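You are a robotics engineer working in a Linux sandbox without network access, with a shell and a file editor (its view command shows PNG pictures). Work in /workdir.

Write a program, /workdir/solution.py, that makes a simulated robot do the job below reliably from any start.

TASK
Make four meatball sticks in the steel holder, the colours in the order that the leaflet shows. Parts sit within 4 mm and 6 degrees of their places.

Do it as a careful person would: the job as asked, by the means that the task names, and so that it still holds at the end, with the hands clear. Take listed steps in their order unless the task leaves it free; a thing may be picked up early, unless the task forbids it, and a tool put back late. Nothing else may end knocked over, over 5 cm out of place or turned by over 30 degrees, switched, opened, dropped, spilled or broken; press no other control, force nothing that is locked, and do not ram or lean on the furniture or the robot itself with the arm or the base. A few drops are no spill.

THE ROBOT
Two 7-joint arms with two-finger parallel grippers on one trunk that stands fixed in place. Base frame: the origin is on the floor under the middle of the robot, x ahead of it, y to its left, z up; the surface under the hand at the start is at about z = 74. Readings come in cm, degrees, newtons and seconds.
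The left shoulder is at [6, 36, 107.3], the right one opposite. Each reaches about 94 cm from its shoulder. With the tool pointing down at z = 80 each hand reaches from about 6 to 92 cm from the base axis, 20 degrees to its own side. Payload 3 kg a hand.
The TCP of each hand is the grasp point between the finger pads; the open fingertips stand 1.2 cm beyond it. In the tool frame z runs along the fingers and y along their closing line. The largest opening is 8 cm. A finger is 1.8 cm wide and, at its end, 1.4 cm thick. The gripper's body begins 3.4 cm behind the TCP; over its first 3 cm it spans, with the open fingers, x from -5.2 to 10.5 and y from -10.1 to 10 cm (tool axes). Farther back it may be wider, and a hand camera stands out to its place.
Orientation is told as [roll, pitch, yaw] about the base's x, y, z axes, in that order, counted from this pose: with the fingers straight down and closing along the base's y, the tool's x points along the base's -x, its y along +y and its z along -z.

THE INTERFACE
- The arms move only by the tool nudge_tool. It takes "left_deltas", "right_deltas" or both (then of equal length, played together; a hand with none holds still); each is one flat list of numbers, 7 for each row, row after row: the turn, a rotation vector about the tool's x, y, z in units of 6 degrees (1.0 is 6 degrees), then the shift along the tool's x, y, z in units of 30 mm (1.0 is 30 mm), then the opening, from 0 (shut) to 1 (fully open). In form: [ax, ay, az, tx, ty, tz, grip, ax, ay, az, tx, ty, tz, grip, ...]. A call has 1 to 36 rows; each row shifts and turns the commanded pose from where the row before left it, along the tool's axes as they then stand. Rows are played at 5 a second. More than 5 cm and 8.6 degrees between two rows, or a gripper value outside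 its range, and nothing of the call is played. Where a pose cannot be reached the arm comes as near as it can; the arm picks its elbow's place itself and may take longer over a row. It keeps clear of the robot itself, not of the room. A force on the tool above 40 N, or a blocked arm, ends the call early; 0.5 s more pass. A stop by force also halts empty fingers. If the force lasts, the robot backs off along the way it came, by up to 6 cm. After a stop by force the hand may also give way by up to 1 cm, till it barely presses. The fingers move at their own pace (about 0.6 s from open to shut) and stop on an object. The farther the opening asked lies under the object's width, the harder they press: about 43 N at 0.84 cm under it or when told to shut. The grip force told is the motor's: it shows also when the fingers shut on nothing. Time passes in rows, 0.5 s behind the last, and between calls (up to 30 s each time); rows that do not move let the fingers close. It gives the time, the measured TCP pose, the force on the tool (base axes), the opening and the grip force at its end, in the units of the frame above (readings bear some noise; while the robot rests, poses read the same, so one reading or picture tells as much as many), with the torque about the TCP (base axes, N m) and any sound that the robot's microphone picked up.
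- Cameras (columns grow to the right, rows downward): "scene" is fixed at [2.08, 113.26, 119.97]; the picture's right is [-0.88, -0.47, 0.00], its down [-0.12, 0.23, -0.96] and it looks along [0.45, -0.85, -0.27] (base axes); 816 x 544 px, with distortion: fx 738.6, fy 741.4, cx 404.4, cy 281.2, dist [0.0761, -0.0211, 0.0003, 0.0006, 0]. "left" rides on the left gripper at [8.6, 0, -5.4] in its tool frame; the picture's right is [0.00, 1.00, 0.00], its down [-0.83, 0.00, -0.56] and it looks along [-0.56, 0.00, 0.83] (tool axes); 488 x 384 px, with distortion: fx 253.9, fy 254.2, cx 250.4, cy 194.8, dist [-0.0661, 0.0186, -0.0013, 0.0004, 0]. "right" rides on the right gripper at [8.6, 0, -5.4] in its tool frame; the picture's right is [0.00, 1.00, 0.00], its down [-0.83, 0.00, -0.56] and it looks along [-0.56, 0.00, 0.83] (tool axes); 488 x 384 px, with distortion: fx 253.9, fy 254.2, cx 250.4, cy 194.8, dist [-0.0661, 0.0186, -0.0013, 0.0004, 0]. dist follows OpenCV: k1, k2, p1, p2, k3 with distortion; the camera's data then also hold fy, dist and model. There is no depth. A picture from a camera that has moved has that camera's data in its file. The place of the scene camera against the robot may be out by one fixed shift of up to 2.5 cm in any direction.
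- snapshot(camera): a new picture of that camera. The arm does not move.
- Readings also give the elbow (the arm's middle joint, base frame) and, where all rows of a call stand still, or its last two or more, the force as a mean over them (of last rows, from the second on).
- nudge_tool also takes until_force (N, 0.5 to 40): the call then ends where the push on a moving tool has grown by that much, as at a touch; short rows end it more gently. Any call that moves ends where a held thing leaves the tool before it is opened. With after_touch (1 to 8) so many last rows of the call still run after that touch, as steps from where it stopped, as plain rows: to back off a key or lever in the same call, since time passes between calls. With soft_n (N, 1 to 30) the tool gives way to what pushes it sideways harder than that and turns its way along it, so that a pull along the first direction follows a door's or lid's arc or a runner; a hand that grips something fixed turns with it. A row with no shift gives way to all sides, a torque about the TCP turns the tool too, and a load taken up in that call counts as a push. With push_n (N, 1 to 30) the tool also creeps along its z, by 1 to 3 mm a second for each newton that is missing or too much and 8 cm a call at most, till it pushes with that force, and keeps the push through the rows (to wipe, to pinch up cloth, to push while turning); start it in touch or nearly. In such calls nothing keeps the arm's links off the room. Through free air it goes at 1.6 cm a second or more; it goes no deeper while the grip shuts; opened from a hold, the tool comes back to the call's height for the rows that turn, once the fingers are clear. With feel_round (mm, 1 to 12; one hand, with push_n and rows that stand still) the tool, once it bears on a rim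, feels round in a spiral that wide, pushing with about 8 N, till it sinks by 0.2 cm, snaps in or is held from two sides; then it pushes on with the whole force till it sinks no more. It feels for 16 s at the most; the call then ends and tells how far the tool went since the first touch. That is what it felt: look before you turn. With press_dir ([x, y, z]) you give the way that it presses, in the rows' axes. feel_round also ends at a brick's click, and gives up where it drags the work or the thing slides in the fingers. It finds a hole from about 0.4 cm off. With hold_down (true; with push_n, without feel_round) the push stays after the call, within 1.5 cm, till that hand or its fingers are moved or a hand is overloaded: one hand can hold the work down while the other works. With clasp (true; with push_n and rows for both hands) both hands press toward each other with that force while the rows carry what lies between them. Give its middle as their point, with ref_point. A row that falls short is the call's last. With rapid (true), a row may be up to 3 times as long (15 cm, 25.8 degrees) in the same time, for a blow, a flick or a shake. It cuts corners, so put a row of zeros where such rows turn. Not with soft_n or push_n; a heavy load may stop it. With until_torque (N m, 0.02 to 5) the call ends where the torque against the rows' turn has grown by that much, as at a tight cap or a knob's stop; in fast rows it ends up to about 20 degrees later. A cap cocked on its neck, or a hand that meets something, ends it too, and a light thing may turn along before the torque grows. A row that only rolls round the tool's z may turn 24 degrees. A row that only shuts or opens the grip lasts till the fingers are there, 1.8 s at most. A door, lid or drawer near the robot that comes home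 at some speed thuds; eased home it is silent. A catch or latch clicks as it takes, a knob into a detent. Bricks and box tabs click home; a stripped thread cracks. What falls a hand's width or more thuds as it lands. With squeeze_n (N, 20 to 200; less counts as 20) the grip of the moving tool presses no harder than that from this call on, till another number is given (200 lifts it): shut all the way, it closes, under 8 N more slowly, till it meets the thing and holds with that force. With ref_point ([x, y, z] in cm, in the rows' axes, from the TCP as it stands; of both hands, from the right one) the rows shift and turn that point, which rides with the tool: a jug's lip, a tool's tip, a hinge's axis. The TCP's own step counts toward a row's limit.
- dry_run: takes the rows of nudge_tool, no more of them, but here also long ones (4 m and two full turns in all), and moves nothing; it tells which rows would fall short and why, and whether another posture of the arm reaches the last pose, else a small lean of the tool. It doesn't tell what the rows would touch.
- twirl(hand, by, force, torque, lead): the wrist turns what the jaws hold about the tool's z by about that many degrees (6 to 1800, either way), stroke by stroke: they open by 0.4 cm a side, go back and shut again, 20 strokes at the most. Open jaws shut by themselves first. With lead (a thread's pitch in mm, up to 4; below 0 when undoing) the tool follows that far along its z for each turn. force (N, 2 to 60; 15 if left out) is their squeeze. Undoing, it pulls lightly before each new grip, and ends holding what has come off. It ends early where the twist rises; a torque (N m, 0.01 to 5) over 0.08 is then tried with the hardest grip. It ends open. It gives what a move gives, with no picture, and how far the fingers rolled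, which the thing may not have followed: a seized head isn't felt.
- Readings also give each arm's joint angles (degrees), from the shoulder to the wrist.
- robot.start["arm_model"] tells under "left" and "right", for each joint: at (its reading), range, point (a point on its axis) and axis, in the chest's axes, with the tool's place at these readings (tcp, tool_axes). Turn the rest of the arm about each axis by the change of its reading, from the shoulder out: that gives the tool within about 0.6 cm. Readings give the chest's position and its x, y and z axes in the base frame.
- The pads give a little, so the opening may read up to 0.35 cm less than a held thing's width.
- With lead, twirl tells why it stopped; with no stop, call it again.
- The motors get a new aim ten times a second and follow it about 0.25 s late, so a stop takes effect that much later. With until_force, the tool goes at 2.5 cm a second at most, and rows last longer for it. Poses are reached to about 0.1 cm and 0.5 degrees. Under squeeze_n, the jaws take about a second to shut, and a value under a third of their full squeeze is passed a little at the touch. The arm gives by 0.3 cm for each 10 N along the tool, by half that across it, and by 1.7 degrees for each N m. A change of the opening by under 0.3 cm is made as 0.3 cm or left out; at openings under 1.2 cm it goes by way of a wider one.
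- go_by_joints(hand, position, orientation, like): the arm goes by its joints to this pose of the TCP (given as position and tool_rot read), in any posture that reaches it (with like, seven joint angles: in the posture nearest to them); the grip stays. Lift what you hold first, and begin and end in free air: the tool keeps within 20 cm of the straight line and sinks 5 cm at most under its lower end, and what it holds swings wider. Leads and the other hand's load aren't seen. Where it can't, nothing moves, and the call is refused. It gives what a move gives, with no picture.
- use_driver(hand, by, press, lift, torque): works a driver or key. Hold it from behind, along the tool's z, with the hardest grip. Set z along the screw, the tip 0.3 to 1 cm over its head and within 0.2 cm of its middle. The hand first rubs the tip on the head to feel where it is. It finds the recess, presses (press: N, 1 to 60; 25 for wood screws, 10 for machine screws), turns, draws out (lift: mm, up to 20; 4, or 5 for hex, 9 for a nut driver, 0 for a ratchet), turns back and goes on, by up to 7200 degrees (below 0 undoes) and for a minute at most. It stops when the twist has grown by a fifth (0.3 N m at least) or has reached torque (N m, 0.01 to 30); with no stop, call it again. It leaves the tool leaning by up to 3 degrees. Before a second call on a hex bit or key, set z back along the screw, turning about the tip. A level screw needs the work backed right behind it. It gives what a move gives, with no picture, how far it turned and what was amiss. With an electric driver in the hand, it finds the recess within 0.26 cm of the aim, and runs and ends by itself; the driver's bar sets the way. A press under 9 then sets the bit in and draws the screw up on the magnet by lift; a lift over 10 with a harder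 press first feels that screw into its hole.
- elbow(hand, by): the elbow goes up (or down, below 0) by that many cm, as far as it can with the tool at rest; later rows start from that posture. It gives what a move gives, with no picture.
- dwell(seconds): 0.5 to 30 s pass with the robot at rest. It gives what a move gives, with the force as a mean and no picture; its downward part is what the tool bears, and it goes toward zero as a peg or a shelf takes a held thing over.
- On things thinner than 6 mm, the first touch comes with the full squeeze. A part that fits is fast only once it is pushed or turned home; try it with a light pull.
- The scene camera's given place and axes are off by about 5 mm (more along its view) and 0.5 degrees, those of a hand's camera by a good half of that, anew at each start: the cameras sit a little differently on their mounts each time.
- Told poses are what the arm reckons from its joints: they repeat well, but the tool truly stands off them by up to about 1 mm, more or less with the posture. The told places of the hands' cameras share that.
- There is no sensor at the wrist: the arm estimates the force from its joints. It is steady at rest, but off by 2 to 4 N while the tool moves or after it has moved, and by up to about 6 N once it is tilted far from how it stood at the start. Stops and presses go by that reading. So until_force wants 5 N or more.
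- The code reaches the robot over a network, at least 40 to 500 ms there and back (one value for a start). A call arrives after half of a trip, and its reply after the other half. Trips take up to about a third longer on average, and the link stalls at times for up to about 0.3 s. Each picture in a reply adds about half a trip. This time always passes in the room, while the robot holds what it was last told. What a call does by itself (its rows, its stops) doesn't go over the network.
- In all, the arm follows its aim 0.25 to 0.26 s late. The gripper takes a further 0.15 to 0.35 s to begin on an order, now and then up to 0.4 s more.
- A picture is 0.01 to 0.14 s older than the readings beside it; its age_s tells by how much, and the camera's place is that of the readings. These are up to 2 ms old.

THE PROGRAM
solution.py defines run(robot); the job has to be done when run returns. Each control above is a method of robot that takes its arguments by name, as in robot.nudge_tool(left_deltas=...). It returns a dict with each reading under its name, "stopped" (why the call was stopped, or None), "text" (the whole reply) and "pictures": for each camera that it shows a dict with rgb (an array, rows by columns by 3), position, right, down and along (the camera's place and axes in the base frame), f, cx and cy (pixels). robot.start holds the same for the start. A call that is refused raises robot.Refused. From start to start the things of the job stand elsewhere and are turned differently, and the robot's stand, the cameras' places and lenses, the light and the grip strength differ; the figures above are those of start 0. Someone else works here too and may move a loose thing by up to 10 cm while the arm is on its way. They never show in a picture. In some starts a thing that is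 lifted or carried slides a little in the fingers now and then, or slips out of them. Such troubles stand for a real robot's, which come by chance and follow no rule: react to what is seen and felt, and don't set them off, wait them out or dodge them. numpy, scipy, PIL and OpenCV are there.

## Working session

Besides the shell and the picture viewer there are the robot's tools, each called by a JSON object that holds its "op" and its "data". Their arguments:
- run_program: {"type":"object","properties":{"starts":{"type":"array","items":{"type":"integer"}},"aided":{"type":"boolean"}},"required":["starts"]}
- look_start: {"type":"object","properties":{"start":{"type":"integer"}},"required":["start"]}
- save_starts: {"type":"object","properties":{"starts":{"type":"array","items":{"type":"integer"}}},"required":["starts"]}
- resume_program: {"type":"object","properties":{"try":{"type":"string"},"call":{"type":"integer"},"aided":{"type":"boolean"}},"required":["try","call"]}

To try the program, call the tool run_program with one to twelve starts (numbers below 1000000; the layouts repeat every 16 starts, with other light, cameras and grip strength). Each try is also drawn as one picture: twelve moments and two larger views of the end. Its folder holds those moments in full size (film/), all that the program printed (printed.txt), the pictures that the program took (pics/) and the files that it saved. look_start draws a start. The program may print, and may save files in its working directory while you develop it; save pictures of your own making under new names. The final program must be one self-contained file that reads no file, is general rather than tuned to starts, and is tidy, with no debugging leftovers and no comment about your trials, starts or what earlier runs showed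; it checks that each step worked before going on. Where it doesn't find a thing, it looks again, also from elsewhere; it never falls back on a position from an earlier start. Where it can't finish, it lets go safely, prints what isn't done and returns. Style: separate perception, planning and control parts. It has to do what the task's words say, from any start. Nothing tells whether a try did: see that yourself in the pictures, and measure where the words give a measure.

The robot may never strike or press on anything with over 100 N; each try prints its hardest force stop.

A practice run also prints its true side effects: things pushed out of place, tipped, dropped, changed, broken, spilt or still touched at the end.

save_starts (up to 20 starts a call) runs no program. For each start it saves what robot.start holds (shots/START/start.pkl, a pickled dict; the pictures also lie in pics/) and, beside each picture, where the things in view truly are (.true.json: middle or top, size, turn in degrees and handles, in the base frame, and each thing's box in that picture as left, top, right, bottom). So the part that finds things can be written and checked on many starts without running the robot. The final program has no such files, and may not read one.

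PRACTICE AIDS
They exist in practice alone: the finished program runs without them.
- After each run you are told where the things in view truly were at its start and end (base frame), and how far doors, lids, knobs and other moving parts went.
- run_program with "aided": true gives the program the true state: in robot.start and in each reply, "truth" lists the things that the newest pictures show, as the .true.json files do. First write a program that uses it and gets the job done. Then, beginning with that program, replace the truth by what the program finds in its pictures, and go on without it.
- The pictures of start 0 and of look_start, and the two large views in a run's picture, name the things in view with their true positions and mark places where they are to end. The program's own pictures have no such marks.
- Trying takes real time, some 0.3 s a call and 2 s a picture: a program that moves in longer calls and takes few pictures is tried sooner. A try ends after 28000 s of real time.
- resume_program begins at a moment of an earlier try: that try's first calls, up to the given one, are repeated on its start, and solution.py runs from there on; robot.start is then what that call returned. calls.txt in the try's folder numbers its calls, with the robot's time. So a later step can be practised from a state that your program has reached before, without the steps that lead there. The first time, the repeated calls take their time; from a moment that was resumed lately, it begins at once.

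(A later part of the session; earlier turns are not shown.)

```bash
cd /workdir && cat src/i_plan.py
```

```text
# ======================================================================================
# Planning: where the hand fits, which arm does what, and by which way
# ======================================================================================

BALL_GRIP = np.array([0.0, 0.0, 0.55])      # a held ball's centre, in the tool's frame
BALL_OPENING, STICK_OPENING, PINCH_OPENING = 4.6, 2.6, 2.0
STICK_GRIP = 12.5                           # from the foot
HOVER = 7.0
YAWS, PITCHES = range(-195, 196, 15), (0, -10, -20, 10, 20, 30, 40, 50, 60)
UPRIGHT = 16.0                              # a ball tilted more than this is first stood up
URGENCY = 85.0                              # so much cost is accepted to take a fallen stick first
TIGHT = 75.0                                # a ball whose grip costs more is first pushed into the open
YAW_RANGE = {"left": (-190, 100), "right": (-100, 190)}     # about the bearing from the shoulder
PARK = {"left": make_pose([42, 45, 104]), "right": make_pose([42, -45, 104])}


def spheres(start, end, radius, spacing=1.0):
    count = int(np.linalg.norm(np.subtract(end, start)) / spacing) + 2
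    return np.c_[np.linspace(start, end, count), np.full(count, radius)]


def obstacles(scene, spare=()):
    """All that the hand must miss, as rows of x, y, z, radius; but for the spared things."""
    holder, tray, z = scene.holder, scene.tray, scene.table_z
    parts = [[[*ball.centre, BALL_RADIUS]] for ball in scene.balls if ball not in spare]
    parts += [spheres(foot + 0.6 * UP, foot + 1.3 * UP, 1.0) for foot in scene.stands]
    parts += [spheres(s.foot, s.at(STICK_LENGTH - 0.3), 0.35, 0.7)
              for s in [*scene.sticks, *scene.seated.values()] if s not in spare]
    for index, stack in enumerate(scene.stacks):
        heights = [PLATE_TOP + 0.8, SOCKET_TOP - 0.8]
        parts.append(spheres(*(socket_place(holder, index, h) for h in heights), 1.15))
        parts += [[[*socket_place(holder, index, layer_height(k)), 1.6]] for k in range(len(stack))]
    square = np.array([[1, 1], [1, -1], [-1, -1], [-1, 1], [1, 1]])
    for frame, level in ((holder, z + PLATE_TOP), (tray, z + TRAY_RIM)):
        corners = frame.outer(np.c_[square * (frame.half - 0.3), np.full(5, level - 0.3 - frame.origin[2])])
        parts += [spheres(a, b, 0.3, 0.8) for a, b in zip(corners, corners[1:])]
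    parts.append(spheres(*holder.outer([[12.8, -2.7, 3.2], [12.8, 2.7, 3.2]]), 0.4))
    width = scene.leaflet.half[0]
    for height in np.arange(0, 28, 2.0):
        depth = -height * np.tan(LEAFLET_LEAN)
        corners = scene.leaflet.outer([[-width, -16, height], [-width, depth, height],
                                       [width, depth, height], [width, -16, height]])
        parts += [spheres(a, b, 0.5, 2.5) for a, b in zip(corners, corners[1:])]
    for depth in (0, 6, 12, 18):
        parts.append(spheres([scene.back + depth, -70, z + SHELF_HEIGHT + 0.5],
                             [scene.back + depth, 70, z + SHELF_HEIGHT + 0.5], 0.5, 5.0))
    return np.concatenate(parts)


def hand_boxes(opening, held=None):
    """Body, camera, wrist, fingers and the part they hold, as low and high corners in the tool's frame."""
    boxes = [((-2.5, -10.3, -6.5), (2.5, 10.3, -3.4)), ((-3.1, -10.3, -10), (3.1, 10.3, -6.5)),
             ((-5.2, -3, -8.4), (0, 3, -4.2)), ((0, -1.5, -9.5), (10.6, 1.5, -4.2)),
             ((-4.7, -10.3, -15), (4.7, 10.3, -10)), ((-5.2, -5.5, -29), (5.2, 5.5, -15))]
    for thickness, low, high in ((1.45, -0.5, 1.2), (1.9, -1.0, -0.5), (2.35, -1.6, -1.0), (2.9, -3.4, -1.6)):
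        inner, outer = opening / 2, opening / 2 + thickness
        boxes += [((-0.9, inner, low), (0.9, outer, high)), ((-0.9, -outer, low), (0.9, -inner, high))]
    if isinstance(held, Ball):
        boxes.append((held.centre - BALL_HALF, held.centre + BALL_HALF))
    elif isinstance(held, Stick):
        boxes += [(point - 0.3, point + 0.3) for point in held.at(np.linspace(0, STICK_LENGTH, 10))]
    return np.array(boxes, float)


def clearances(poses, boxes, things):
    """For each pose, the least gap between the hand and the things, up to 5 cm."""
    gaps = []
    for pose in poses:
        local = (things[:, :3] - pose[:3]) @ axes_of(pose)
        near = ((local > boxes[:, 0].min(0) - 7) & (local < boxes[:, 1].max(0) + 7)).all(1)
        beyond = np.maximum(boxes[:, None, 0] - local[near], local[near] - boxes[:, None, 1])
        distance = np.linalg.norm(np.maximum(beyond, 0), axis=2) + np.minimum(beyond.max(2), 0)
        gaps.append((distance - things[near, 3]).min(initial=5.0))
    return np.array(gaps)


def over_ground(scene, pose, boxes):
    """How high the hand's lowest part is over the table, the tray or the plate."""
    corners = np.concatenate([box_corners(*box) for box in boxes]) @ axes_of(pose).T + pose[:3]
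    return (corners[:, 2] - scene.ground(corners)).min()


def crowding(gaps):
    """The cost of passing this near to things."""
    return 4 * np.maximum(2.0 - gaps, 0) ** 2 + 150 * np.maximum(0.3 - gaps, 0)


def strain(side, pose):
    """The cost of a pose for the arm's joints; infinite where it is out of reach."""
    tool_z = axes_of(pose)[:, 2]
    line = pose[:3] - 20.7 * tool_z - SHOULDER[side]
    stretch = np.hypot(line @ tool_z, np.linalg.norm(np.cross(line, tool_z)) - 8.8)
    twist = pose[5] - bearing(pose[:3] - SHOULDER[side])
    if not (28 < stretch < 71 and YAW_RANGE[side][0] < twist < YAW_RANGE[side][1]):
        return np.inf
    return 0.6 * max(stretch - 66, 0) ** 2 + 0.03 * abs(pose[5]) + 0.15 * abs(pose[4])


def wariness(scene, pose):
    """The cost of a pose like those from which something failed."""
    return 25 * sum(np.linalg.norm(pose[:3] - other[:3]) < 4 and np.abs(pose[3:] - other[3:]).max() < 25
                    for other in scene.mishaps)


def pose_holding(point, grip, yaw, pitch):
    """The pose that brings a point of the tool's frame to a point of the base frame."""
    pose = make_pose(point, yaw, pitch)
    return shifted(pose, -axes_of(pose) @ grip)


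def ranked_poses(scene, side, point, grip, yaws, pitches, opening, spare=(), rises=(0, 3.5, HOVER)):
    """(cost, pose) for the ways in which a hand can come straight down on a point, best first."""
    things, boxes, ranked = obstacles(scene, spare), hand_boxes(opening), []
    for yaw, pitch in itertools.product(yaws, pitches):
        pose = pose_holding(point, grip, yaw, pitch)
        cost = max(strain(side, pose), strain(side, shifted(pose, rises[-1] * UP))) + wariness(scene, pose)
        lift = max(0.3 - over_ground(scene, pose, boxes), 0) if np.isfinite(cost) else np.inf
        if lift < 0.3:
            gap = clearances([shifted(pose, (lift + rise) * UP) for rise in rises], boxes, things).min()
            if gap > -0.5:
                ranked.append((cost + crowding(gap), shifted(pose, lift * UP)))
    return sorted(ranked, key=lambda entry: entry[0])


def socket_poses(scene, side, index, pitches):
    """(cost, pose) for working over a socket's stick, with room to look at it from both sides."""
    tip = socket_place(scene.holder, index, BORE_BOTTOM + STICK_LENGTH)
    ranked = ranked_poses(scene, side, tip, np.zeros(3), range(-45, 46, 15), pitches, BALL_OPENING,
                          spare=scene.seated.values(), rises=(0, 5))
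    ranked = [(cost + max(strain(side, look) for look in stereo_poses(tip, pose)), pose) for cost, pose in ranked]
    return sorted((entry for entry in ranked if np.isfinite(entry[0])), key=lambda entry: entry[0])


def stereo_poses(point, pose):
    """Two poses, turned like the given one, that show a stick's top from either side."""
    return [pose_holding(point, np.array([0, aside, 5.0]), pose[5], pose[4]) for aside in (3.2, -3.2)]


def between(start, end, step, turn):
    """Poses from after the start to the end, at most this far and this many degrees apart."""
    count = max(np.linalg.norm(end[:3] - start[:3]) / step, np.linalg.norm(end[3:] - start[3:]) / turn, 1)
    return np.linspace(start, end, int(np.ceil(count)) + 1)[1:]


def routes(scene, side, start, goal, boxes, spare=()):
    """Ways from pose to pose as lists of poses, best first: straight, or up, across and down."""
    def exits(pose, level):
        raised = np.r_[pose[:2], max(level, pose[2]), pose[3:]]
        yield [raised]
        if pose[0] > scene.back - 12:
            inward = np.array([scene.back - 14 - pose[0], 0, 0])
            yield [shifted(raised, inward)]
            yield [shifted(pose, inward), shifted(raised, inward)]

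    options = [[goal]]
    for level in (min(start[2], goal[2]), scene.table_z + 21, scene.table_z + 32):
        options += [[*out, *back[::-1], goal] for out in exits(start, level) for back in exits(goal, level)]
    things, ranked = obstacles(scene, spare), []
    for option in options:
        way = [b for a, b in zip([start] + option, option) if np.abs(a - b).max() > 0.01] or [goal]
        poses = np.concatenate([between(a, b, 1.5, 6) for a, b in zip([start] + way, way)])
        gaps = clearances(poses, boxes, things)
        if gaps.min() > -0.7 and all(np.isfinite(strain(side, pose)) for pose in way[:-1]):
            ranked.append((len(poses) + crowding(gaps).sum(), way))
    return [way for _, way in sorted(ranked, key=lambda entry: entry[0])]


def free_spot(scene, near_y):
    """A place on the table before the tray, with room round it, that both arms reach."""
    front = scene.tray.origin[0] - scene.tray.half[1]
    spots = np.array([[front - gap, y, scene.table_z] for gap in (6, 9, 12) for y in range(-20, 21, 2)])
    others = np.array([b.centre for b in scene.balls] + [s.at(d) for s in scene.sticks for d in (0, 7, 14)]
                      + [scene.tray.origin])
    room = np.linalg.norm(spots[:, None, :2] - others[:, :2], axis=2).min(1)
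    merit = np.minimum(room, 13) + 0.2 * (front - spots[:, 0]) - 0.1 * np.abs(spots[:, 1] - near_y)
    return spots[merit.argmax()]


@dataclass
class Plan:
    """Which hand takes a part in which pose, and its pose over the socket (None: not in one go)."""
    cost: float
    part: object
    side: str
    pick: np.ndarray
    place: np.ndarray = None


@dataclass
class Push(Plan):
    """A stroke from the pose of the pick to that of the place, which should bring a ball to a goal."""
    goal: np.ndarray = None


def cheapest(plans):
    return min(filter(None, plans), key=lambda plan: plan.cost, default=None)


def mismatch(y, ys, socket_y, socket_ys):
    """The cost of taking the part at y for this socket; parts and sockets pair off from left to right."""
    return 40 * abs(np.mean(np.less(ys, y)) + 0.5 / len(ys)
                    - np.mean(np.less(socket_ys, socket_y)) - 0.5 / len(socket_ys))


def deliveries(scene, part, side, picks, index):
    """Plans that take a part in these poses to a socket, with the pitch kept so that it stays upright."""
    places = socket_poses(scene, side, index, [p for p in PITCHES if abs(p) <= 20])
    for cost, pick in picks:
        fitting = [(c, pose) for c, pose in places if pose[4] == pick[4]]
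        extra, place = fitting[0] if fitting else (40, None)
        yield Plan(cost + extra, part, side, pick, place)


def plan_standing_stick(scene, index, busy_side):
    socket_ys = [socket_place(scene.holder, k, 0)[1] for k in range(STICKS) if k not in scene.seated]
    plans = []
    standing = [stick for stick in scene.sticks if not stick.fallen]
    for stick, side in itertools.product(standing, SHOULDER):
        picks = ranked_poses(scene, side, stick.at(STICK_GRIP), np.zeros(3), range(-45, 46, 15), (0, -10, -20),
                             STICK_OPENING, spare=[stick], rises=(0, 2.5, 5.5))
        extra = 4 * (side != busy_side) + mismatch(stick.foot[1], [s.foot[1] for s in standing],
                                                   socket_place(scene.holder, index, 0)[1], socket_ys)
        plans += deliveries(scene, stick, side, [(cost + extra, pose) for cost, pose in picks], index)
    return cheapest(plan for plan in plans if plan.place is not None)


def in_hand(pose, stick):
    """A stick in the frame of the tool, once the fingers have shut on it at this pose."""
    return Stick(*((np.array([stick.foot, stick.tip]) - pose[:3]) @ axes_of(pose) * [1, 0, 1]))


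def upright_pitch(held):
    """The tool's pitch at which a held stick stands upright."""
    return np.degrees(np.arctan2(held.axis[0], -held.axis[2]))


def plan_fallen_stick(scene, stick, index):
    """A grip with the fingers' very ends: one from which the stick can be erected in a socket, or else any."""
    yaws, things, plans = bearing(stick.axis) + np.arange(-360, 361, 180), obstacles(scene, [stick]), []
    for side, station, pitch in itertools.product(SHOULDER, np.arange(1.0, 13.0, 1.4), range(-40, 41, 10)):
        corner = np.array([-0.9 * np.sign(pitch), 0, 1.2])
        for cost, pick in ranked_poses(scene, side, stick.at(station) + 0.25 * UP, corner, yaws, [pitch],
                                       PINCH_OPENING, spare=[stick]):
            held, places = in_hand(pick, stick), []
            cost += crowding(clearances([shifted(pick, -0.45 * UP)], hand_boxes(PINCH_OPENING), things)[0])
            if index is not None and station > 7.5 and -85 < upright_pitch(held) < 20:
                bottom = socket_place(scene.holder, index, BORE_BOTTOM)
                places = ranked_poses(scene, side, bottom, held.foot, range(-30, 31, 15), [upright_pitch(held)],
                                      STICK_OPENING, spare=[stick], rises=(0, 2, 4.5))
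            extra, place = places[0] if places else (50, None)
            plans.append(Plan(cost + extra + abs(station - 8) - URGENCY, stick, side, pick, place))
    return cheapest(plans)


def plan_lay_down(scene, side, held):
    """The pose in which a held stick is laid on a free place, as flat as can be and along the tray; or None."""
    spot, boxes, things, options = free_spot(scene, 0.0), hand_boxes(STICK_OPENING, held), obstacles(scene), []
    corners = np.concatenate([box_corners(*box) for box in boxes])
    for yaw, pitch in itertools.product(YAWS, range(-50, 51, 5)):
        pose = pose_holding(spot, held.at(STICK_LENGTH / 2), yaw, pitch)
        pose[2] = spot[2] + 0.3 - (corners @ axes_of(pose)[2]).min()
        way = axes_of(pose) @ held.axis
        cost = strain(side, pose) + wariness(scene, pose) + 60 * abs(way[2]) + 20 * abs(way[0])
        if np.isfinite(cost):
            options.append((cost + crowding(clearances([pose], boxes, things)[0]), pose))
    return min(options, key=lambda entry: entry[0], default=(0, None))[1]


def plan_fallen_looks(scene, stick):
    """The hand and the two poses that show a fallen stick well from either side; or None."""
    aside = 4.0 * heading(bearing(stick.axis) + 90)
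    options = []
    for side in SHOULDER:
        pair = [ranked_poses(scene, side, stick.at(STICK_LENGTH / 2) + way * aside, np.array([1.0, 0, 14.0]),
                             range(-90, 91, 30), (-20, -10, 0, 10, 20), MAX_OPENING, rises=(0,)) for way in (1, -1)]
        options += [(cost + other_cost, side, [pose, other]) for (cost, pose), (other_cost, other)
                    in itertools.product(*pair) if (pose[3:] == other[3:]).all()]
    return min(options, key=lambda entry: entry[0])[1:] if options else None


def ball_picks(scene, side, ball):
    return ranked_poses(scene, side, ball.centre, BALL_GRIP, YAWS, PITCHES, BALL_OPENING, spare=[ball])


def plan_ball(scene, order, index, busy_side):
    """The best way to get a ball of the next colour for a socket, or None."""
    colour = order[index][len(scene.stacks[index])]
    socket_ys = [socket_place(scene.holder, k, 0)[1] for k in range(STICKS)
                 for wanted in order[k][len(scene.stacks[k]):] if wanted == colour]
    balls = sorted((b for b in scene.balls if b.colour == colour), key=lambda b: -b.trust)[:len(socket_ys)]
    plans = []
    for ball, side in itertools.product(balls, SHOULDER):
        extra = 4 * (side != busy_side) + mismatch(ball.centre[1], [b.centre[1] for b in balls],
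                                                   socket_place(scene.holder, index, 0)[1], socket_ys)
        picks = [(cost + extra, pose) for cost, pose in ball_picks(scene, side, ball)]
        plans += deliveries(scene, ball, side, picks, index)
    if all(plan.cost > TIGHT for plan in plans):
        plans += [plan_push(scene, ball) for ball in balls]
    return cheapest(plans)


def grip_cost(scene, ball, centre):
    """The cost of the best grip on a ball if it lay at this centre; with none, more the nearer it is to the sockets."""
    costs = [cost for side in SHOULDER
             for cost, _ in ranked_poses(scene, side, centre, BALL_GRIP, YAWS, PITCHES, BALL_OPENING, [ball])]
    return min(costs, default=3 * TIGHT - 10 * abs(scene.holder.inner(centre)[1]))


def plan_push(scene, ball):
    """A level stroke of the shut fingers that frees a ball from a tight place; None if none is needed or helps."""
    tightness = grip_cost(scene, ball, ball.centre)
    if tightness < TIGHT:
        return None
    things, boxes, travels, strokes = obstacles(scene, [ball]), hand_boxes(0.0), np.arange(0, 6.1, 0.25), {}
    for angle, turn, side in itertools.product(range(0, 360, 15), (0, 90, 180, 270), SHOULDER):
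        way, touch = heading(angle), BALL_RADIUS + (1.45 if turn % 180 else 0.8)
        track = ball.centre + travels[:, None] * way
        free = (np.linalg.norm(track[:, None] - things[:, :3], axis=2) - things[:, 3]).min(1) > BALL_HALF - 0.1
        yaws = [yaw for yaw in YAWS if (yaw + turn - angle) % 360 == 0 and free[:5].all()]
        pitches = [pitch for pitch in PITCHES if turn or pitch <= 20]
        for cost, start in ranked_poses(scene, side, ball.centre - (touch + 0.6) * way, np.array([0, 0, 0.9]),
                                        yaws, pitches, 0.0, [ball]):
            poses = [shifted(start, (0.6 + travel) * way) for travel in travels]
            clear = free & (clearances(poses, boxes, things) > 0) & [strain(side, pose) < 25 for pose in poses]
            last = np.argmin(np.r_[clear, False]) - 1
            if last > 2 and over_ground(scene, poses[last], boxes) > 0.1:
                goal = np.r_[track[last, :2], scene.ground(track[last]) + BALL_HALF]
                strokes.setdefault(angle, []).append(Push(cost - 20 * travels[last], ball, side, start, poses[last], goal))
    pushes = []
    for push in map(cheapest, strokes.values()):
        left = grip_cost(scene, ball, push.goal)
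        if left < tightness - 5:
            pushes.append(replace(push, cost=TIGHT + 0.1 * push.cost + 0.4 * left))
    return cheapest(pushes)


def plan_hole_look(scene, ball, eyes):
    """The plan from over whose grip the camera sees most of the sides that these eyes have not faced; or None."""
    axes = np.array([heading(angle) + rise * UP for angle in range(0, 360, 10) for rise in (0.1, 0.4, 1.0, 3.0)])

    def faced(eye):
        return np.abs(unit(axes) @ unit(eye - ball.centre)) > 0.62

    unseen = ~np.any([faced(eye) for eye in eyes], axis=0)
    return cheapest(Plan(cost - 150 * faced(eye_of(pose))[unseen].sum() / max(unseen.sum(), 1),
                         ball, side, shifted(pose, -HOVER * UP))
                    for side in SHOULDER for cost, pose in
                    ranked_poses(scene, side, ball.centre + HOVER * UP, BALL_GRIP, YAWS, (0, -15, -30),
                                 BALL_OPENING, rises=(0,)))


def tilt_left(held_axis, pitch):
    """How far an axis that is fixed in the tool's frame leans with the tool at this pitch."""
    return tilt_of(axes_of(make_pose([0, 0, 0], 0, pitch)) @ held_axis)


def plan_turn(scene, ball):
    """The grip from which the hand can turn a lying ball most nearly upright."""
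    def tilt_after(pose):
        return min(tilt_left(ball.axis @ axes_of(pose), pitch) for pitch in PITCHES)

    return cheapest(Plan(cost + 1.5 * tilt_after(pose), ball, side, pose)
                    for side in SHOULDER for cost, pose in ball_picks(scene, side, ball))


def plan_set_down(scene, side, ball):
    """The pose in which a held ball is stood on a free place, as upright as can be; or None."""
    centre = free_spot(scene, 0.0) + (BALL_HALF + 0.1) * UP
    ranked = ranked_poses(scene, side, centre, ball.centre, YAWS, range(-20, 61, 5), BALL_OPENING)
    return min(ranked, key=lambda entry: entry[0] + 3 * tilt_left(ball.axis, entry[1][4]), default=(0, None))[1]


def lowest_pose(scene, pose):
    """The pose lowered until the hand's body is just over the tips of the seated sticks."""
    tips = np.array([[*stick.at(STICK_LENGTH - 0.3), 0.3] for stick in scene.seated.values()])
    column = [shifted(pose, -depth * UP) for depth in np.arange(0, 6, 0.05)]
    clear = clearances(column, hand_boxes(BALL_OPENING), tips) > 0.4
    return column[max(np.argmin(np.r_[clear, False]) - 1, 0)]


def within_reach(side, pose):
    """The pose, drawn toward the shoulder as far as the arm's length asks."""
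    toward = unit((SHOULDER[side] - pose[:3]) * [1, 1, 0])
    options = (shifted(pose, toward * distance) for distance in range(25))
    return next((option for option in options if strain(side, option) < 15), pose)
```

```bash
cd /workdir && cat src/d_holder.py src/e_ball.py; cat dev/tail.py dev/env.py dev/dropb.py dev/dropc.py
```

```text
# ---- tray and holder -----------------------------------------------------------------

@dataclass
class Frame:
    """A level frame: a thing's middle, the way of its long side, and its half sizes."""
    origin: np.ndarray
    yaw: float
    half: np.ndarray

    @property
    def axes(self):
        return np.array([heading(self.yaw), heading(self.yaw + 90), UP]).T

    def outer(self, local):
        return self.origin + np.asarray(local) @ self.axes.T

    def inner(self, points):
        return (np.asarray(points) - self.origin) @ self.axes

    def outside(self, points):
        """How far the points lie outside the outline, seen from above (below 0: inside)."""
        return (np.abs(self.inner(points)[..., :2]) - self.half).max(-1)


def is_green(rgb):
    return (rgb[..., 1] > 1.3 * rgb[..., 0]) & (rgb[..., 1] > 1.15 * rgb[..., 2]) & (rgb[..., 1] > 25)


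def is_red(rgb):
    return (rgb[..., 0] > 1.5 * rgb[..., 1]) & (rgb[..., 1] < 1.35 * rgb[..., 2]) & (rgb[..., 0] > 30)


def plan_view(views, test, z):
    """A grid of points at level z and the share of the views in which each passes a colour test."""
    x, y = np.meshgrid(np.arange(25, 110, 0.25), np.arange(-80, 80, 0.25), indexing="ij")
    points = np.dstack([x, y, np.full(x.shape, z)])
    passed, seen = np.zeros(x.shape), np.zeros(x.shape)
    for view in views:
        pixels = view.project(points)
        weight = view.sees(pixels) / np.linalg.norm(points - view.origin, axis=2) ** 3
        passed += weight * sample(test(view.smooth).astype(np.float32), pixels)
        seen += weight
    return points, np.where(seen > 0, passed / np.maximum(seen, 1e-12), np.nan)


def largest_patch(points, mask, width):
    """The box round the largest part of a mask that is at least this wide, or None."""
    brush = disc(int(4 * width) | 1)
    labels, count = ndimage.label(cv2.morphologyEx(mask.astype(np.uint8), cv2.MORPH_OPEN, brush))
    if count == 0:
        return None
    patch = points[labels == np.bincount(labels.ravel())[1:].argmax() + 1]
    middle, size, yaw = cv2.minAreaRect(patch[:, :2].astype(np.float32))
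    yaw = (yaw + (90 if size[1] > size[0] else 0)) % 180
    return Frame(np.r_[middle, patch[0, 2]], yaw, np.array(sorted(size, reverse=True)) / 2)


def find_tray(views, table_z):
    points, green = plan_view(views, is_green, table_z + TRAY_FLOOR)
    tray = largest_patch(points, green > 0.5, 2.0)
    return tray if tray is not None and tray.half[0] > PLATE_HALF[0] else None


def find_holder(views, tray, table_z):
    """The holder's rough frame, on the table, with the long axis toward the red end; or None."""
    points, green = plan_view(views, is_green, table_z + PLATE_TOP)
    plate = largest_patch(points, (green < 0.5) & (tray.outside(points) < -1.5), 4.0)
    if plate is None or np.abs(plate.half - PLATE_HALF).max() > 2.5:
        return None
    _, red = plan_view(views, is_red, table_z + PLATE_TOP + 0.5)
    along = plate.inner(points[(red > 0.3) & (plate.outside(points) < 2.0)])[:, 0]
    if len(along) < 20:
        return None
    return Frame(np.r_[plate.origin[:2], table_z], plate.yaw - 180 * (np.median(along) < 0), PLATE_HALF)


def socket_place(holder, index, height):
    """A point on a socket's axis, at a height over the table; sockets count from the red end."""
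    return holder.outer([((STICKS - 1) / 2 - index) * SOCKET_PITCH, 0, height])


def layer_height(layer):
    """The height over the table of a ball's centre on a stick."""
    return SOCKET_TOP + BALL_HALF * (2 * layer + 1)


def fit_holder(views, holder):
    """Fit the holder's frame to the dark bores of its empty sockets; None if they are not found."""
    steps = np.arange(-2.0, 2.01, 0.05)
    patch = np.dstack([*np.meshgrid(steps, steps, indexing="ij"), np.zeros((len(steps),) * 2)])
    within = np.linalg.norm(patch, axis=2) < 1.3
    sightings = []
    for view, index in itertools.product(views, range(STICKS)):
        points = socket_place(holder, index, BORE_TOP) + patch
        pixels = view.project(points)
        if view.sees(pixels[within]).all() and angle_between(view.origin - points[0, 0], UP) < 42:
            light = sample(view.lightness, pixels)
            depth = (blur(light, 7.0) - blur(light, 2.0)) * within
            if depth.max() > 0.15:
                bore = np.average(points, axis=(0, 1), weights=np.maximum(depth - 0.8 * depth.max(), 0))
                sightings.append((index, view.origin, unit(bore - view.origin)))
    if len({index for index, *_ in sightings}) < 3:
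        return None

    def misses(p):
        frame = Frame(p[:3], p[3], PLATE_HALF)
        return np.array([np.cross(ray, socket_place(frame, index, BORE_TOP) - origin)
                         for index, origin, ray in sightings])

    best = least_squares(lambda p: np.r_[misses(p).ravel(), 0.2 * (p[2] - holder.origin[2])],
                         np.r_[holder.origin, holder.yaw], loss="soft_l1", f_scale=0.06).x
    return Frame(best[:3], best[3], PLATE_HALF) if np.median(np.linalg.norm(misses(best), axis=1)) < 0.15 else None


# ---- balls ---------------------------------------------------------------------------

@dataclass(eq=False)
class Ball:
    centre: np.ndarray
    colour: str
    trust: float = 3.0
    distance: float = 50.0      # from which the centre was seen
    axis: np.ndarray = None     # of the hole, where that is known


def outline_rays(view, centres, angles, sizes=(1.0,)):
    """Rays (centre, angle, size) that graze balls of these relative sizes at these centres."""
    line = np.atleast_2d(centres) - view.origin
    first, second = across(line)
    ring = (np.cos(angles)[:, None] * first[:, None] + np.sin(angles)[:, None] * second[:, None])
    sine = np.clip(BALL_RADIUS * np.asarray(sizes) / np.linalg.norm(line, axis=1)[:, None], 0, 0.9)
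    return (ring[:, :, None] * sine[:, None, :, None]
            + unit(line)[:, None, None] * np.sqrt(1 - sine ** 2)[:, None, :, None])


def in_plain_sight(view, centre):
    rays = outline_rays(view, centre, np.linspace(0, 2 * np.pi, 12), (0.5, 1.3))
    return view.sees(view.project(view.origin + rays)).all()


def ball_likeness(view, centres):
    """For each centre, the share of a ball's outline that is warmer, or darker, within than without."""
    angles = np.linspace(0, 2 * np.pi, 16, endpoint=False)
    pixels = view.project(view.origin + outline_rays(view, centres, angles, (0.65, 1.3)))
    seen = view.sees(pixels).all(2)
    step = np.diff(sample(np.dstack([view.warmth + view.redness, view.lightness]), pixels), axis=2)[:, :, 0]
    warmer = (np.tanh(-step[..., 0] / 0.09) * seen).sum(1)
    darker = (np.tanh(step[..., 1] / 0.4) * seen).sum(1)
    return np.maximum(warmer, darker) / np.maximum(seen.sum(1), 0.75 * len(angles))


def fit_ball(view, centre, axis=None, doubt=3.0):
    """Fit a ball's outline near a centre. Gives the centre and the share of the outline found."""
    angles, expected = np.linspace(0, 2 * np.pi, 72, endpoint=False), centre
    image = np.dstack([30 * view.lightness, 60 * view.warmth, 90 * view.redness])
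    for reach in (0.3, 0.15, 0.1):
        radius = view.matrix[0, 0] * BALL_RADIUS / np.linalg.norm(centre - view.origin)
        reach = max(reach, 2.0 / radius)
        sizes = np.linspace(1 - reach, 1 + reach, int(4 * reach * radius) + 3)
        rays = outline_rays(view, centre, angles, sizes)[0]
        pixels = view.project(view.origin + rays)
        slope = np.linalg.norm(np.gradient(sample(image, pixels), axis=1), axis=2)
        at, strength = crest(slope)
        use = view.sees(pixels[:, [0, -1]]).all(1)
        if axis is not None:
            use &= np.abs(unit(rays[:, -1] - rays[:, 0]) @ axis) < 0.93
        if use.sum() < 16:
            return centre, 0.0
        edge = unit(rays[:, 0] + (rays[:, -1] - rays[:, 0]) * (at / (len(sizes) - 1))[:, None])[use]
        weight = np.minimum(strength[use] / 1.5, 1)

        def misses(c):
            gap = np.linalg.norm(np.cross(edge, c - view.origin), axis=1) - BALL_RADIUS
            return gap * radius / BALL_RADIUS

        centre = least_squares(lambda c: np.r_[weight * misses(c), (c - expected) / doubt], centre,
                               loss="cauchy", f_scale=0.4 + reach * radius / 8).x
    hits = (np.abs(misses(centre)) < 0.5 + 0.02 * radius) & (strength[use] > 0.5)
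    return centre, hits.sum() / max(use.sum(), 30)


def face_colours(view, centre, sizes):
    """The median colour over rings round a ball's centre; None where they are all hidden."""
    rays = outline_rays(view, centre, np.linspace(0, 2 * np.pi, 24), sizes)
    pixels = view.project(view.origin + rays.reshape(-1, 3))
    seen = view.sees(pixels)
    return np.median(sample(view.rgb, pixels[seen]), axis=0) if seen.any() else None


def ball_colour(view, centre):
    """Which kind a loose ball is; None if it has the colour of none."""
    face, ground = (face_colours(view, centre, sizes) for sizes in ((0.4, 0.6, 0.8), (1.6, 1.9, 2.2)))
    if face is None or ground is None or face[1] > 1.25 * face[0]:
        return None
    if face[0] > 1.25 * face[1] and face[0] > 1.8 * face[2]:
        return PRAWN
    whole = np.median(view.rgb[::4, ::4], axis=(0, 1))
    return FISH if face[0] > 0.78 * np.sqrt(ground.max() * whole.max()) else BLACK


def resting_place(view, centre, tray, holder):
    """The point of the line of sight to a ball at which it would rest: on the holder's plate, the tray or the table."""
    on_plate, on_tray, on_table = (view.on_level(view.project(centre), holder.origin[2] + height + BALL_HALF)
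                                   for height in (PLATE_TOP, TRAY_FLOOR, 0))
    places = [on_tray if tray.outside(on_tray) < 0 else on_table] if holder.outside(on_tray) > 0.5 else []
    to_sockets = [np.linalg.norm(socket_place(holder, k, PLATE_TOP + BALL_HALF) - on_plate) for k in range(STICKS)]
    if holder.outside(on_plate) < 0 and min(to_sockets) > 1.7:
        places.append(on_plate)
    return min(places, key=lambda place: np.linalg.norm(place - centre), default=None)


def spot_balls(view, tray, holder):
    """The balls that one picture shows at rest."""
    height, width = view.free.shape
    pixels = np.dstack(np.meshgrid(np.arange(0, width, 2.5), np.arange(0, height, 2.5)))
    centres = view.on_level(pixels, holder.origin[2] + BALL_HALF + TRAY_FLOOR)
    near = np.linalg.norm(centres - view.origin, axis=2) < 58
    score = np.zeros(near.shape)
    if near.any():
        score[near] = ball_likeness(view, centres[near])
    found = []
    for i, j in peaks(blur(score, 0.8), 7, 0.6)[:24]:
        centre, share = fit_ball(view, centres[i, j])
        place, trust = resting_place(view, centre, tray, holder), share * ball_likeness(view, centre)[0]
        if place is not None and trust > 0.55:
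            distance = np.linalg.norm(place - view.origin)
            if np.linalg.norm(centre - place) < 0.14 * distance:
                found.append(Ball(place, ball_colour(view, centre), trust * max(1, 40 / distance), distance))
    kept = []
    for ball in sorted(found, key=lambda b: -b.trust):
        if ball.colour and all(np.linalg.norm(ball.centre - b.centre) > 2.3 for b in kept):
            kept.append(ball)
    return kept


def hole_axis(view, centre, clarity=0.87):
    """The axis of a ball's hole, found as a mouth darker than its rim; None if none shows this clearly."""
    toward = unit(view.origin - centre)
    facing = np.linspace(0.3, 1, 1200)[:, None]
    turn = np.arange(len(facing))[:, None] * np.pi * (3 - np.sqrt(5))
    first, second = across(toward)
    axes = facing * toward + np.sqrt(1 - facing ** 2) * (np.cos(turn) * first + np.sin(turn) * second)
    first, second = across(axes)
    angles = np.linspace(0, 2 * np.pi, 16, endpoint=False)[:, None]
    ring = np.cos(angles) * first[:, None] + np.sin(angles) * second[:, None]
    pixels = view.project(np.stack([centre + height * axes[:, None] + radius * ring
                                    for radius, height in ((0.3, 1.12), (0.64, BALL_HALF))]))
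    glint = int(0.45 * view.matrix[0, 0] / np.linalg.norm(view.origin - centre)) | 1
    matt = cv2.morphologyEx(view.lightness, cv2.MORPH_OPEN, disc(glint))
    darker = np.diff(sample(matt, pixels), axis=0)[0]
    clear = np.tanh(darker / 0.1).mean(1) * (view.sees(pixels).mean((0, 2)) > 0.9)
    if clear.max() < clarity:
        return None
    depth = np.minimum(darker, 1.2).mean(1) * (clear > clear.max() - 0.1)
    return unit(np.maximum(depth - 0.85 * depth.max(), 0) @ axes)


def tilt_of(axis):
    """The angle of a line to the vertical."""
    return np.degrees(np.arccos(np.clip(np.abs(axis[..., 2]), 0, 1)))


def held_ball(view, ball):
    """The ball in the fingers (tool frame) as it shows now, for it may have slid or turned."""
    slides = np.array([[0.15 * slide, aside, slide] for slide in np.arange(-0.9, 0.9, 0.025)
                       for aside in np.linspace(-0.1, 0.1, 5)])
    rays = outline_rays(view, view.from_tool(ball.centre + slides), np.radians(range(0, 360, 8)), (0.95, 1.05))
    pixels = view.project(view.origin + rays)
    use = view.sees(pixels).all(2) & (np.abs(unit(rays[:, :, 1] - rays[:, :, 0])[..., 2]) < 0.93)
    step = np.diff(sample(np.dstack([view.lightness, 2 * view.warmth, 3 * view.redness]), pixels), axis=2)[:, :, 0]
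    outline = (np.tanh(np.linalg.norm(step, axis=2) / 0.25) * use).sum(1) / np.maximum(use.sum(1), 1)
    centre = ball.centre + slides[(outline - 0.1 * np.linalg.norm(slides, axis=1)).argmax()]
    axis = hole_axis(view, view.from_tool(centre), clarity=0.82)
    turned = axis is not None and abs(axis @ view.tool_axes @ ball.axis) < np.cos(np.radians(10))
    return Ball(centre, ball.colour, axis=axis @ view.tool_axes if turned else ball.axis)


def ball_shown_at(view, place):
    """Whether a ball shows about at a place on a stick."""
    centre, share = fit_ball(view, place, UP, doubt=0.5)
    aside = np.linalg.norm(np.cross(centre - place, unit(place - view.origin)))
    return share > 0.6 and aside < 0.65 and np.linalg.norm(centre - place) < 2.5


# ---- DEV ----
import builtins, pickle, time as _time, traceback
np.set_printoptions(suppress=True, precision=2, linewidth=220)
_OUT = open('out.txt', 'w'); _S = dict(t=0, n=0, truth=None, d=0, pic=0)
def _log(*a): builtins.print(*a, file=_OUT, flush=True)
def print(*a): _log('!!', *a); builtins.print(*a)
def _short(x):
    if isinstance(x, View): return 'V%d' % getattr(x, 'n', -1)
    if isinstance(x, (list, tuple)): return '(' + ', '.join(_short(i) for i in x) + ')'
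    if isinstance(x, Plan): return 'Plan(%.0f %s %s pick %s place %s)' % (x.cost, _short(x.part), x.side, x.pick, None if x.place is None else x.place[4:])
    if isinstance(x, Ball): return '%s@%s%s' % (x.colour[:5], x.centre, '' if x.axis is None else x.axis)
    if isinstance(x, Stick): return 'S%s>%s' % (x.foot, x.tip)
    if isinstance(x, (Job, Arm, Scene)): return ''
    if isinstance(x, float): return '%.2f' % x
    return str(x)
def _trace(owner, name, args=True):
    f = globals()[name] if owner is None else getattr(owner, name)
    def g(*a, **k):
        if owner is Job: _log('  ' * _S['d'] + '>', name, _short(a[1:]) if args else '', 't=%.0f' % _S['t'])
        _S['d'] += 1
        try: r = f(*a, **k)
        finally: _S['d'] -= 1
        if r is not None or owner is None: _log('  ' * _S['d'] + '=', name, _short(a) if args and owner is None else '', '->', _short(r))
        return r
    globals().__setitem__(name, g) if owner is None else setattr(owner, name, g)
for _n in 'seat_stick push_free add_ball examine stand_up set_ball_down thread_ball insert_stick stack_reaches search grasp let_go straighten inspect take_standing take_fallen examine_fallen check_seat lay_stick_down'.split():
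    if hasattr(Job, _n): _trace(Job, _n)
for _n in 'plan_standing_stick plan_push plan_hole_look plan_ball plan_turn plan_set_down calibrate_mount fit_holder locate_leaflet standing_sticks fallen_sticks plan_fallen_stick plan_lay_down plan_fallen_looks'.split():
    if _n in globals(): _trace(None, _n, False)
for _n in 'held_stick measure_fallen held_ball ball_shown_at hole_axis'.split(): _trace(None, _n)
_trace(Job, 'measure_stick', False); _trace(Job, 'take_ball', False)
_look = Arm.look
def _look2(s):
    v = _look(s); v.n = _S['n']; _VIEWS[v.n] = (s.side, v.opening, s.mount_error, _S['truth'])
    near = [(t['name'].split()[1], t['centre'], t['tilt']) for t in _S['truth'] or [] if np.linalg.norm((t['centre'] - v.tcp)[:2]) < 5]
    _log('  ' * _S['d'] + '  look V%d' % v.n, v.tcp, near); return v
Arm.look = _look2; _VIEWS = {}
class _Robot:
    def __init__(s, r): s.r = r; s.start = r.start; s.Refused = r.Refused
    def __getattr__(s, name):
        def call(**k):
            r = getattr(s.r, name)(**k); _S['n'] += 1; _S['t'] = r.get('time', _S['t']); _S['truth'] = r.get('truth', _S['truth'])
            heard = [l for l in r['text'].split('\n') if 'heard' in l or 'short' in l]
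            if name == 'nudge_tool':
                sd = 'left' if 'left_deltas' in k else 'right'
                _log('  ' * _S['d'] + '  #%d' % _S['n'], sd[0], len(k[sd + '_deltas']) // 7, 'F' if 'until_force' in k else '', r[sd + '_position'], r[sd + '_tool_rot'], 'w', r[sd + '_width'], r[sd + '_wrist_force'], (r['stopped'] or '')[:110], *heard)
            elif name == 'dry_run' and 'fall short' in r['text']: _log('  ' * _S['d'] + '  #%d DRY' % _S['n'], r['text'][:600].replace('\n', ' | '))
            elif heard: _log('  ' * _S['d'] + '  #%d' % _S['n'], name, *heard)
            return r
        return call
_run = run
def run(robot):
    t0 = _time.time()
    try: _run(_Robot(robot))
    except Exception: _log(traceback.format_exc()); raise
    finally:
        _log('FINAL', [(t['name'].split()[1], t['centre'], t['tilt']) for t in _S['truth'] or []])
        pickle.dump(_VIEWS, open('views.pkl', 'wb')); _log('real', _time.time() - t0, 'cpu', _time.process_time())
import sys,time,glob; sys.path.insert(0,'/workdir/dev')
from data import *; from mont import mont
for f in sorted(glob.glob('/workdir/src/*.py')): exec(compile(open(f).read(),f,'exec'))
C=pickle.load(open('/workdir/v/calib.pkl','rb'))
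def bgr(v): return v.picture['rgb'][...,::-1].copy()
def views(run,L,tags,sides=('left','right')): return [View(e['pic'],e['w'],C[run,e['side']]) for e in L if e['tag'] in tags and e['side'] in sides]
import json,os
import functools
@functools.lru_cache(None)
def _rv(run):
    run=sorted(glob.glob('/workdir/runs/%s*'%run))[0]; V=pickle.load(open(run+'/views.pkl','rb'))
    F=sorted((f for f in glob.glob(run+'/pics/*.png') if not os.path.basename(f).startswith('000_')),key=lambda f:int(os.path.basename(f).split('_')[0]))
    return {n:(f[:-4],*V[n]) for n,f in zip(sorted(V),F)}
def RV(run,n):
    f,side,op,err,truth=_rv(run)[n]; j=json.load(open(f+'.json')); j['rgb']=cv2.imread(f+'.png')[...,::-1]
    v=View(j,op,err); v.truth=truth; return v


# ---- DEV: drop balls on purpose ----
_rng = np.random.default_rng(int(_time.time() * 1000) % 2 ** 31)
_thr = Job.thread_ball; _dropped = set()
def _thr2(s, index, place):
    key = (index, len(s.scene.stacks[index]))
    if key not in _dropped:
        _dropped.add(key)
        a = s.arm; goal = stereo_poses(place[:3], place)[_rng.integers(2)]
        way = s.ways_to(goal)[0]; P = np.concatenate([between(x, y, 1, 5) for x, y in zip([a.pose] + way, way)])
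        k = _rng.uniform(0, 1.4); p = P[min(int(k * len(P)), len(P) - 1)].copy()
        if k > 1: p[1] = place[1] + (p[1] - place[1]) * _rng.uniform(0, 1)
        s.travel(p); a.open(3.6); s.robot.dwell(seconds=3); v = a.look()
        _log('DROP', k, p, [(t['name'].split()[1], t['centre'], t['tilt']) for t in _S['truth'] if 'ball' in t['name'] and t['tilt'] % 180 > 5])
        raise Slip('drop')
    return _thr(s, index, place)
Job.thread_ball = _thr2
def print(*a): _log('!!', *a); str(a[0]).startswith(('Not', 'Done')) and builtins.print(*a)


# ---- DEV: drop balls on purpose over the plate ----
_rng = np.random.default_rng(int(_time.time() * 1000) % 2 ** 31)
_thr = Job.thread_ball; _dropped = set()
def _thr2(s, index, place):
    key = (index, len(s.scene.stacks[index]))
    if key not in _dropped and (key[0] + key[1]) % 2 == 0:
        _dropped.add(key)
        a = s.arm; p = stereo_poses(place[:3], place)[_rng.integers(2)]
        p[:2] += _rng.uniform(-1, 1, 2) * [2.0, 1.0]
        s.travel(p); a.open(3.6); s.robot.dwell(seconds=3); v = a.look()
        _log('DROP', p[:3] - s.scene.holder.origin, [(t['name'].split()[1], t['centre'] - s.scene.holder.origin, t['tilt']) for t in _S['truth'] if 'ball' in t['name'] and t['centre'][2] < 79 and abs(t['centre'][0] - s.scene.holder.origin[0]) < 7 and abs(t['centre'][1] - p[1]) < 10])
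        raise Slip('drop')
    return _thr(s, index, place)
Job.thread_ball = _thr2
def print(*a): _log('!!', *a); str(a[0]).startswith(('Not', 'Done')) and builtins.print(*a)
```

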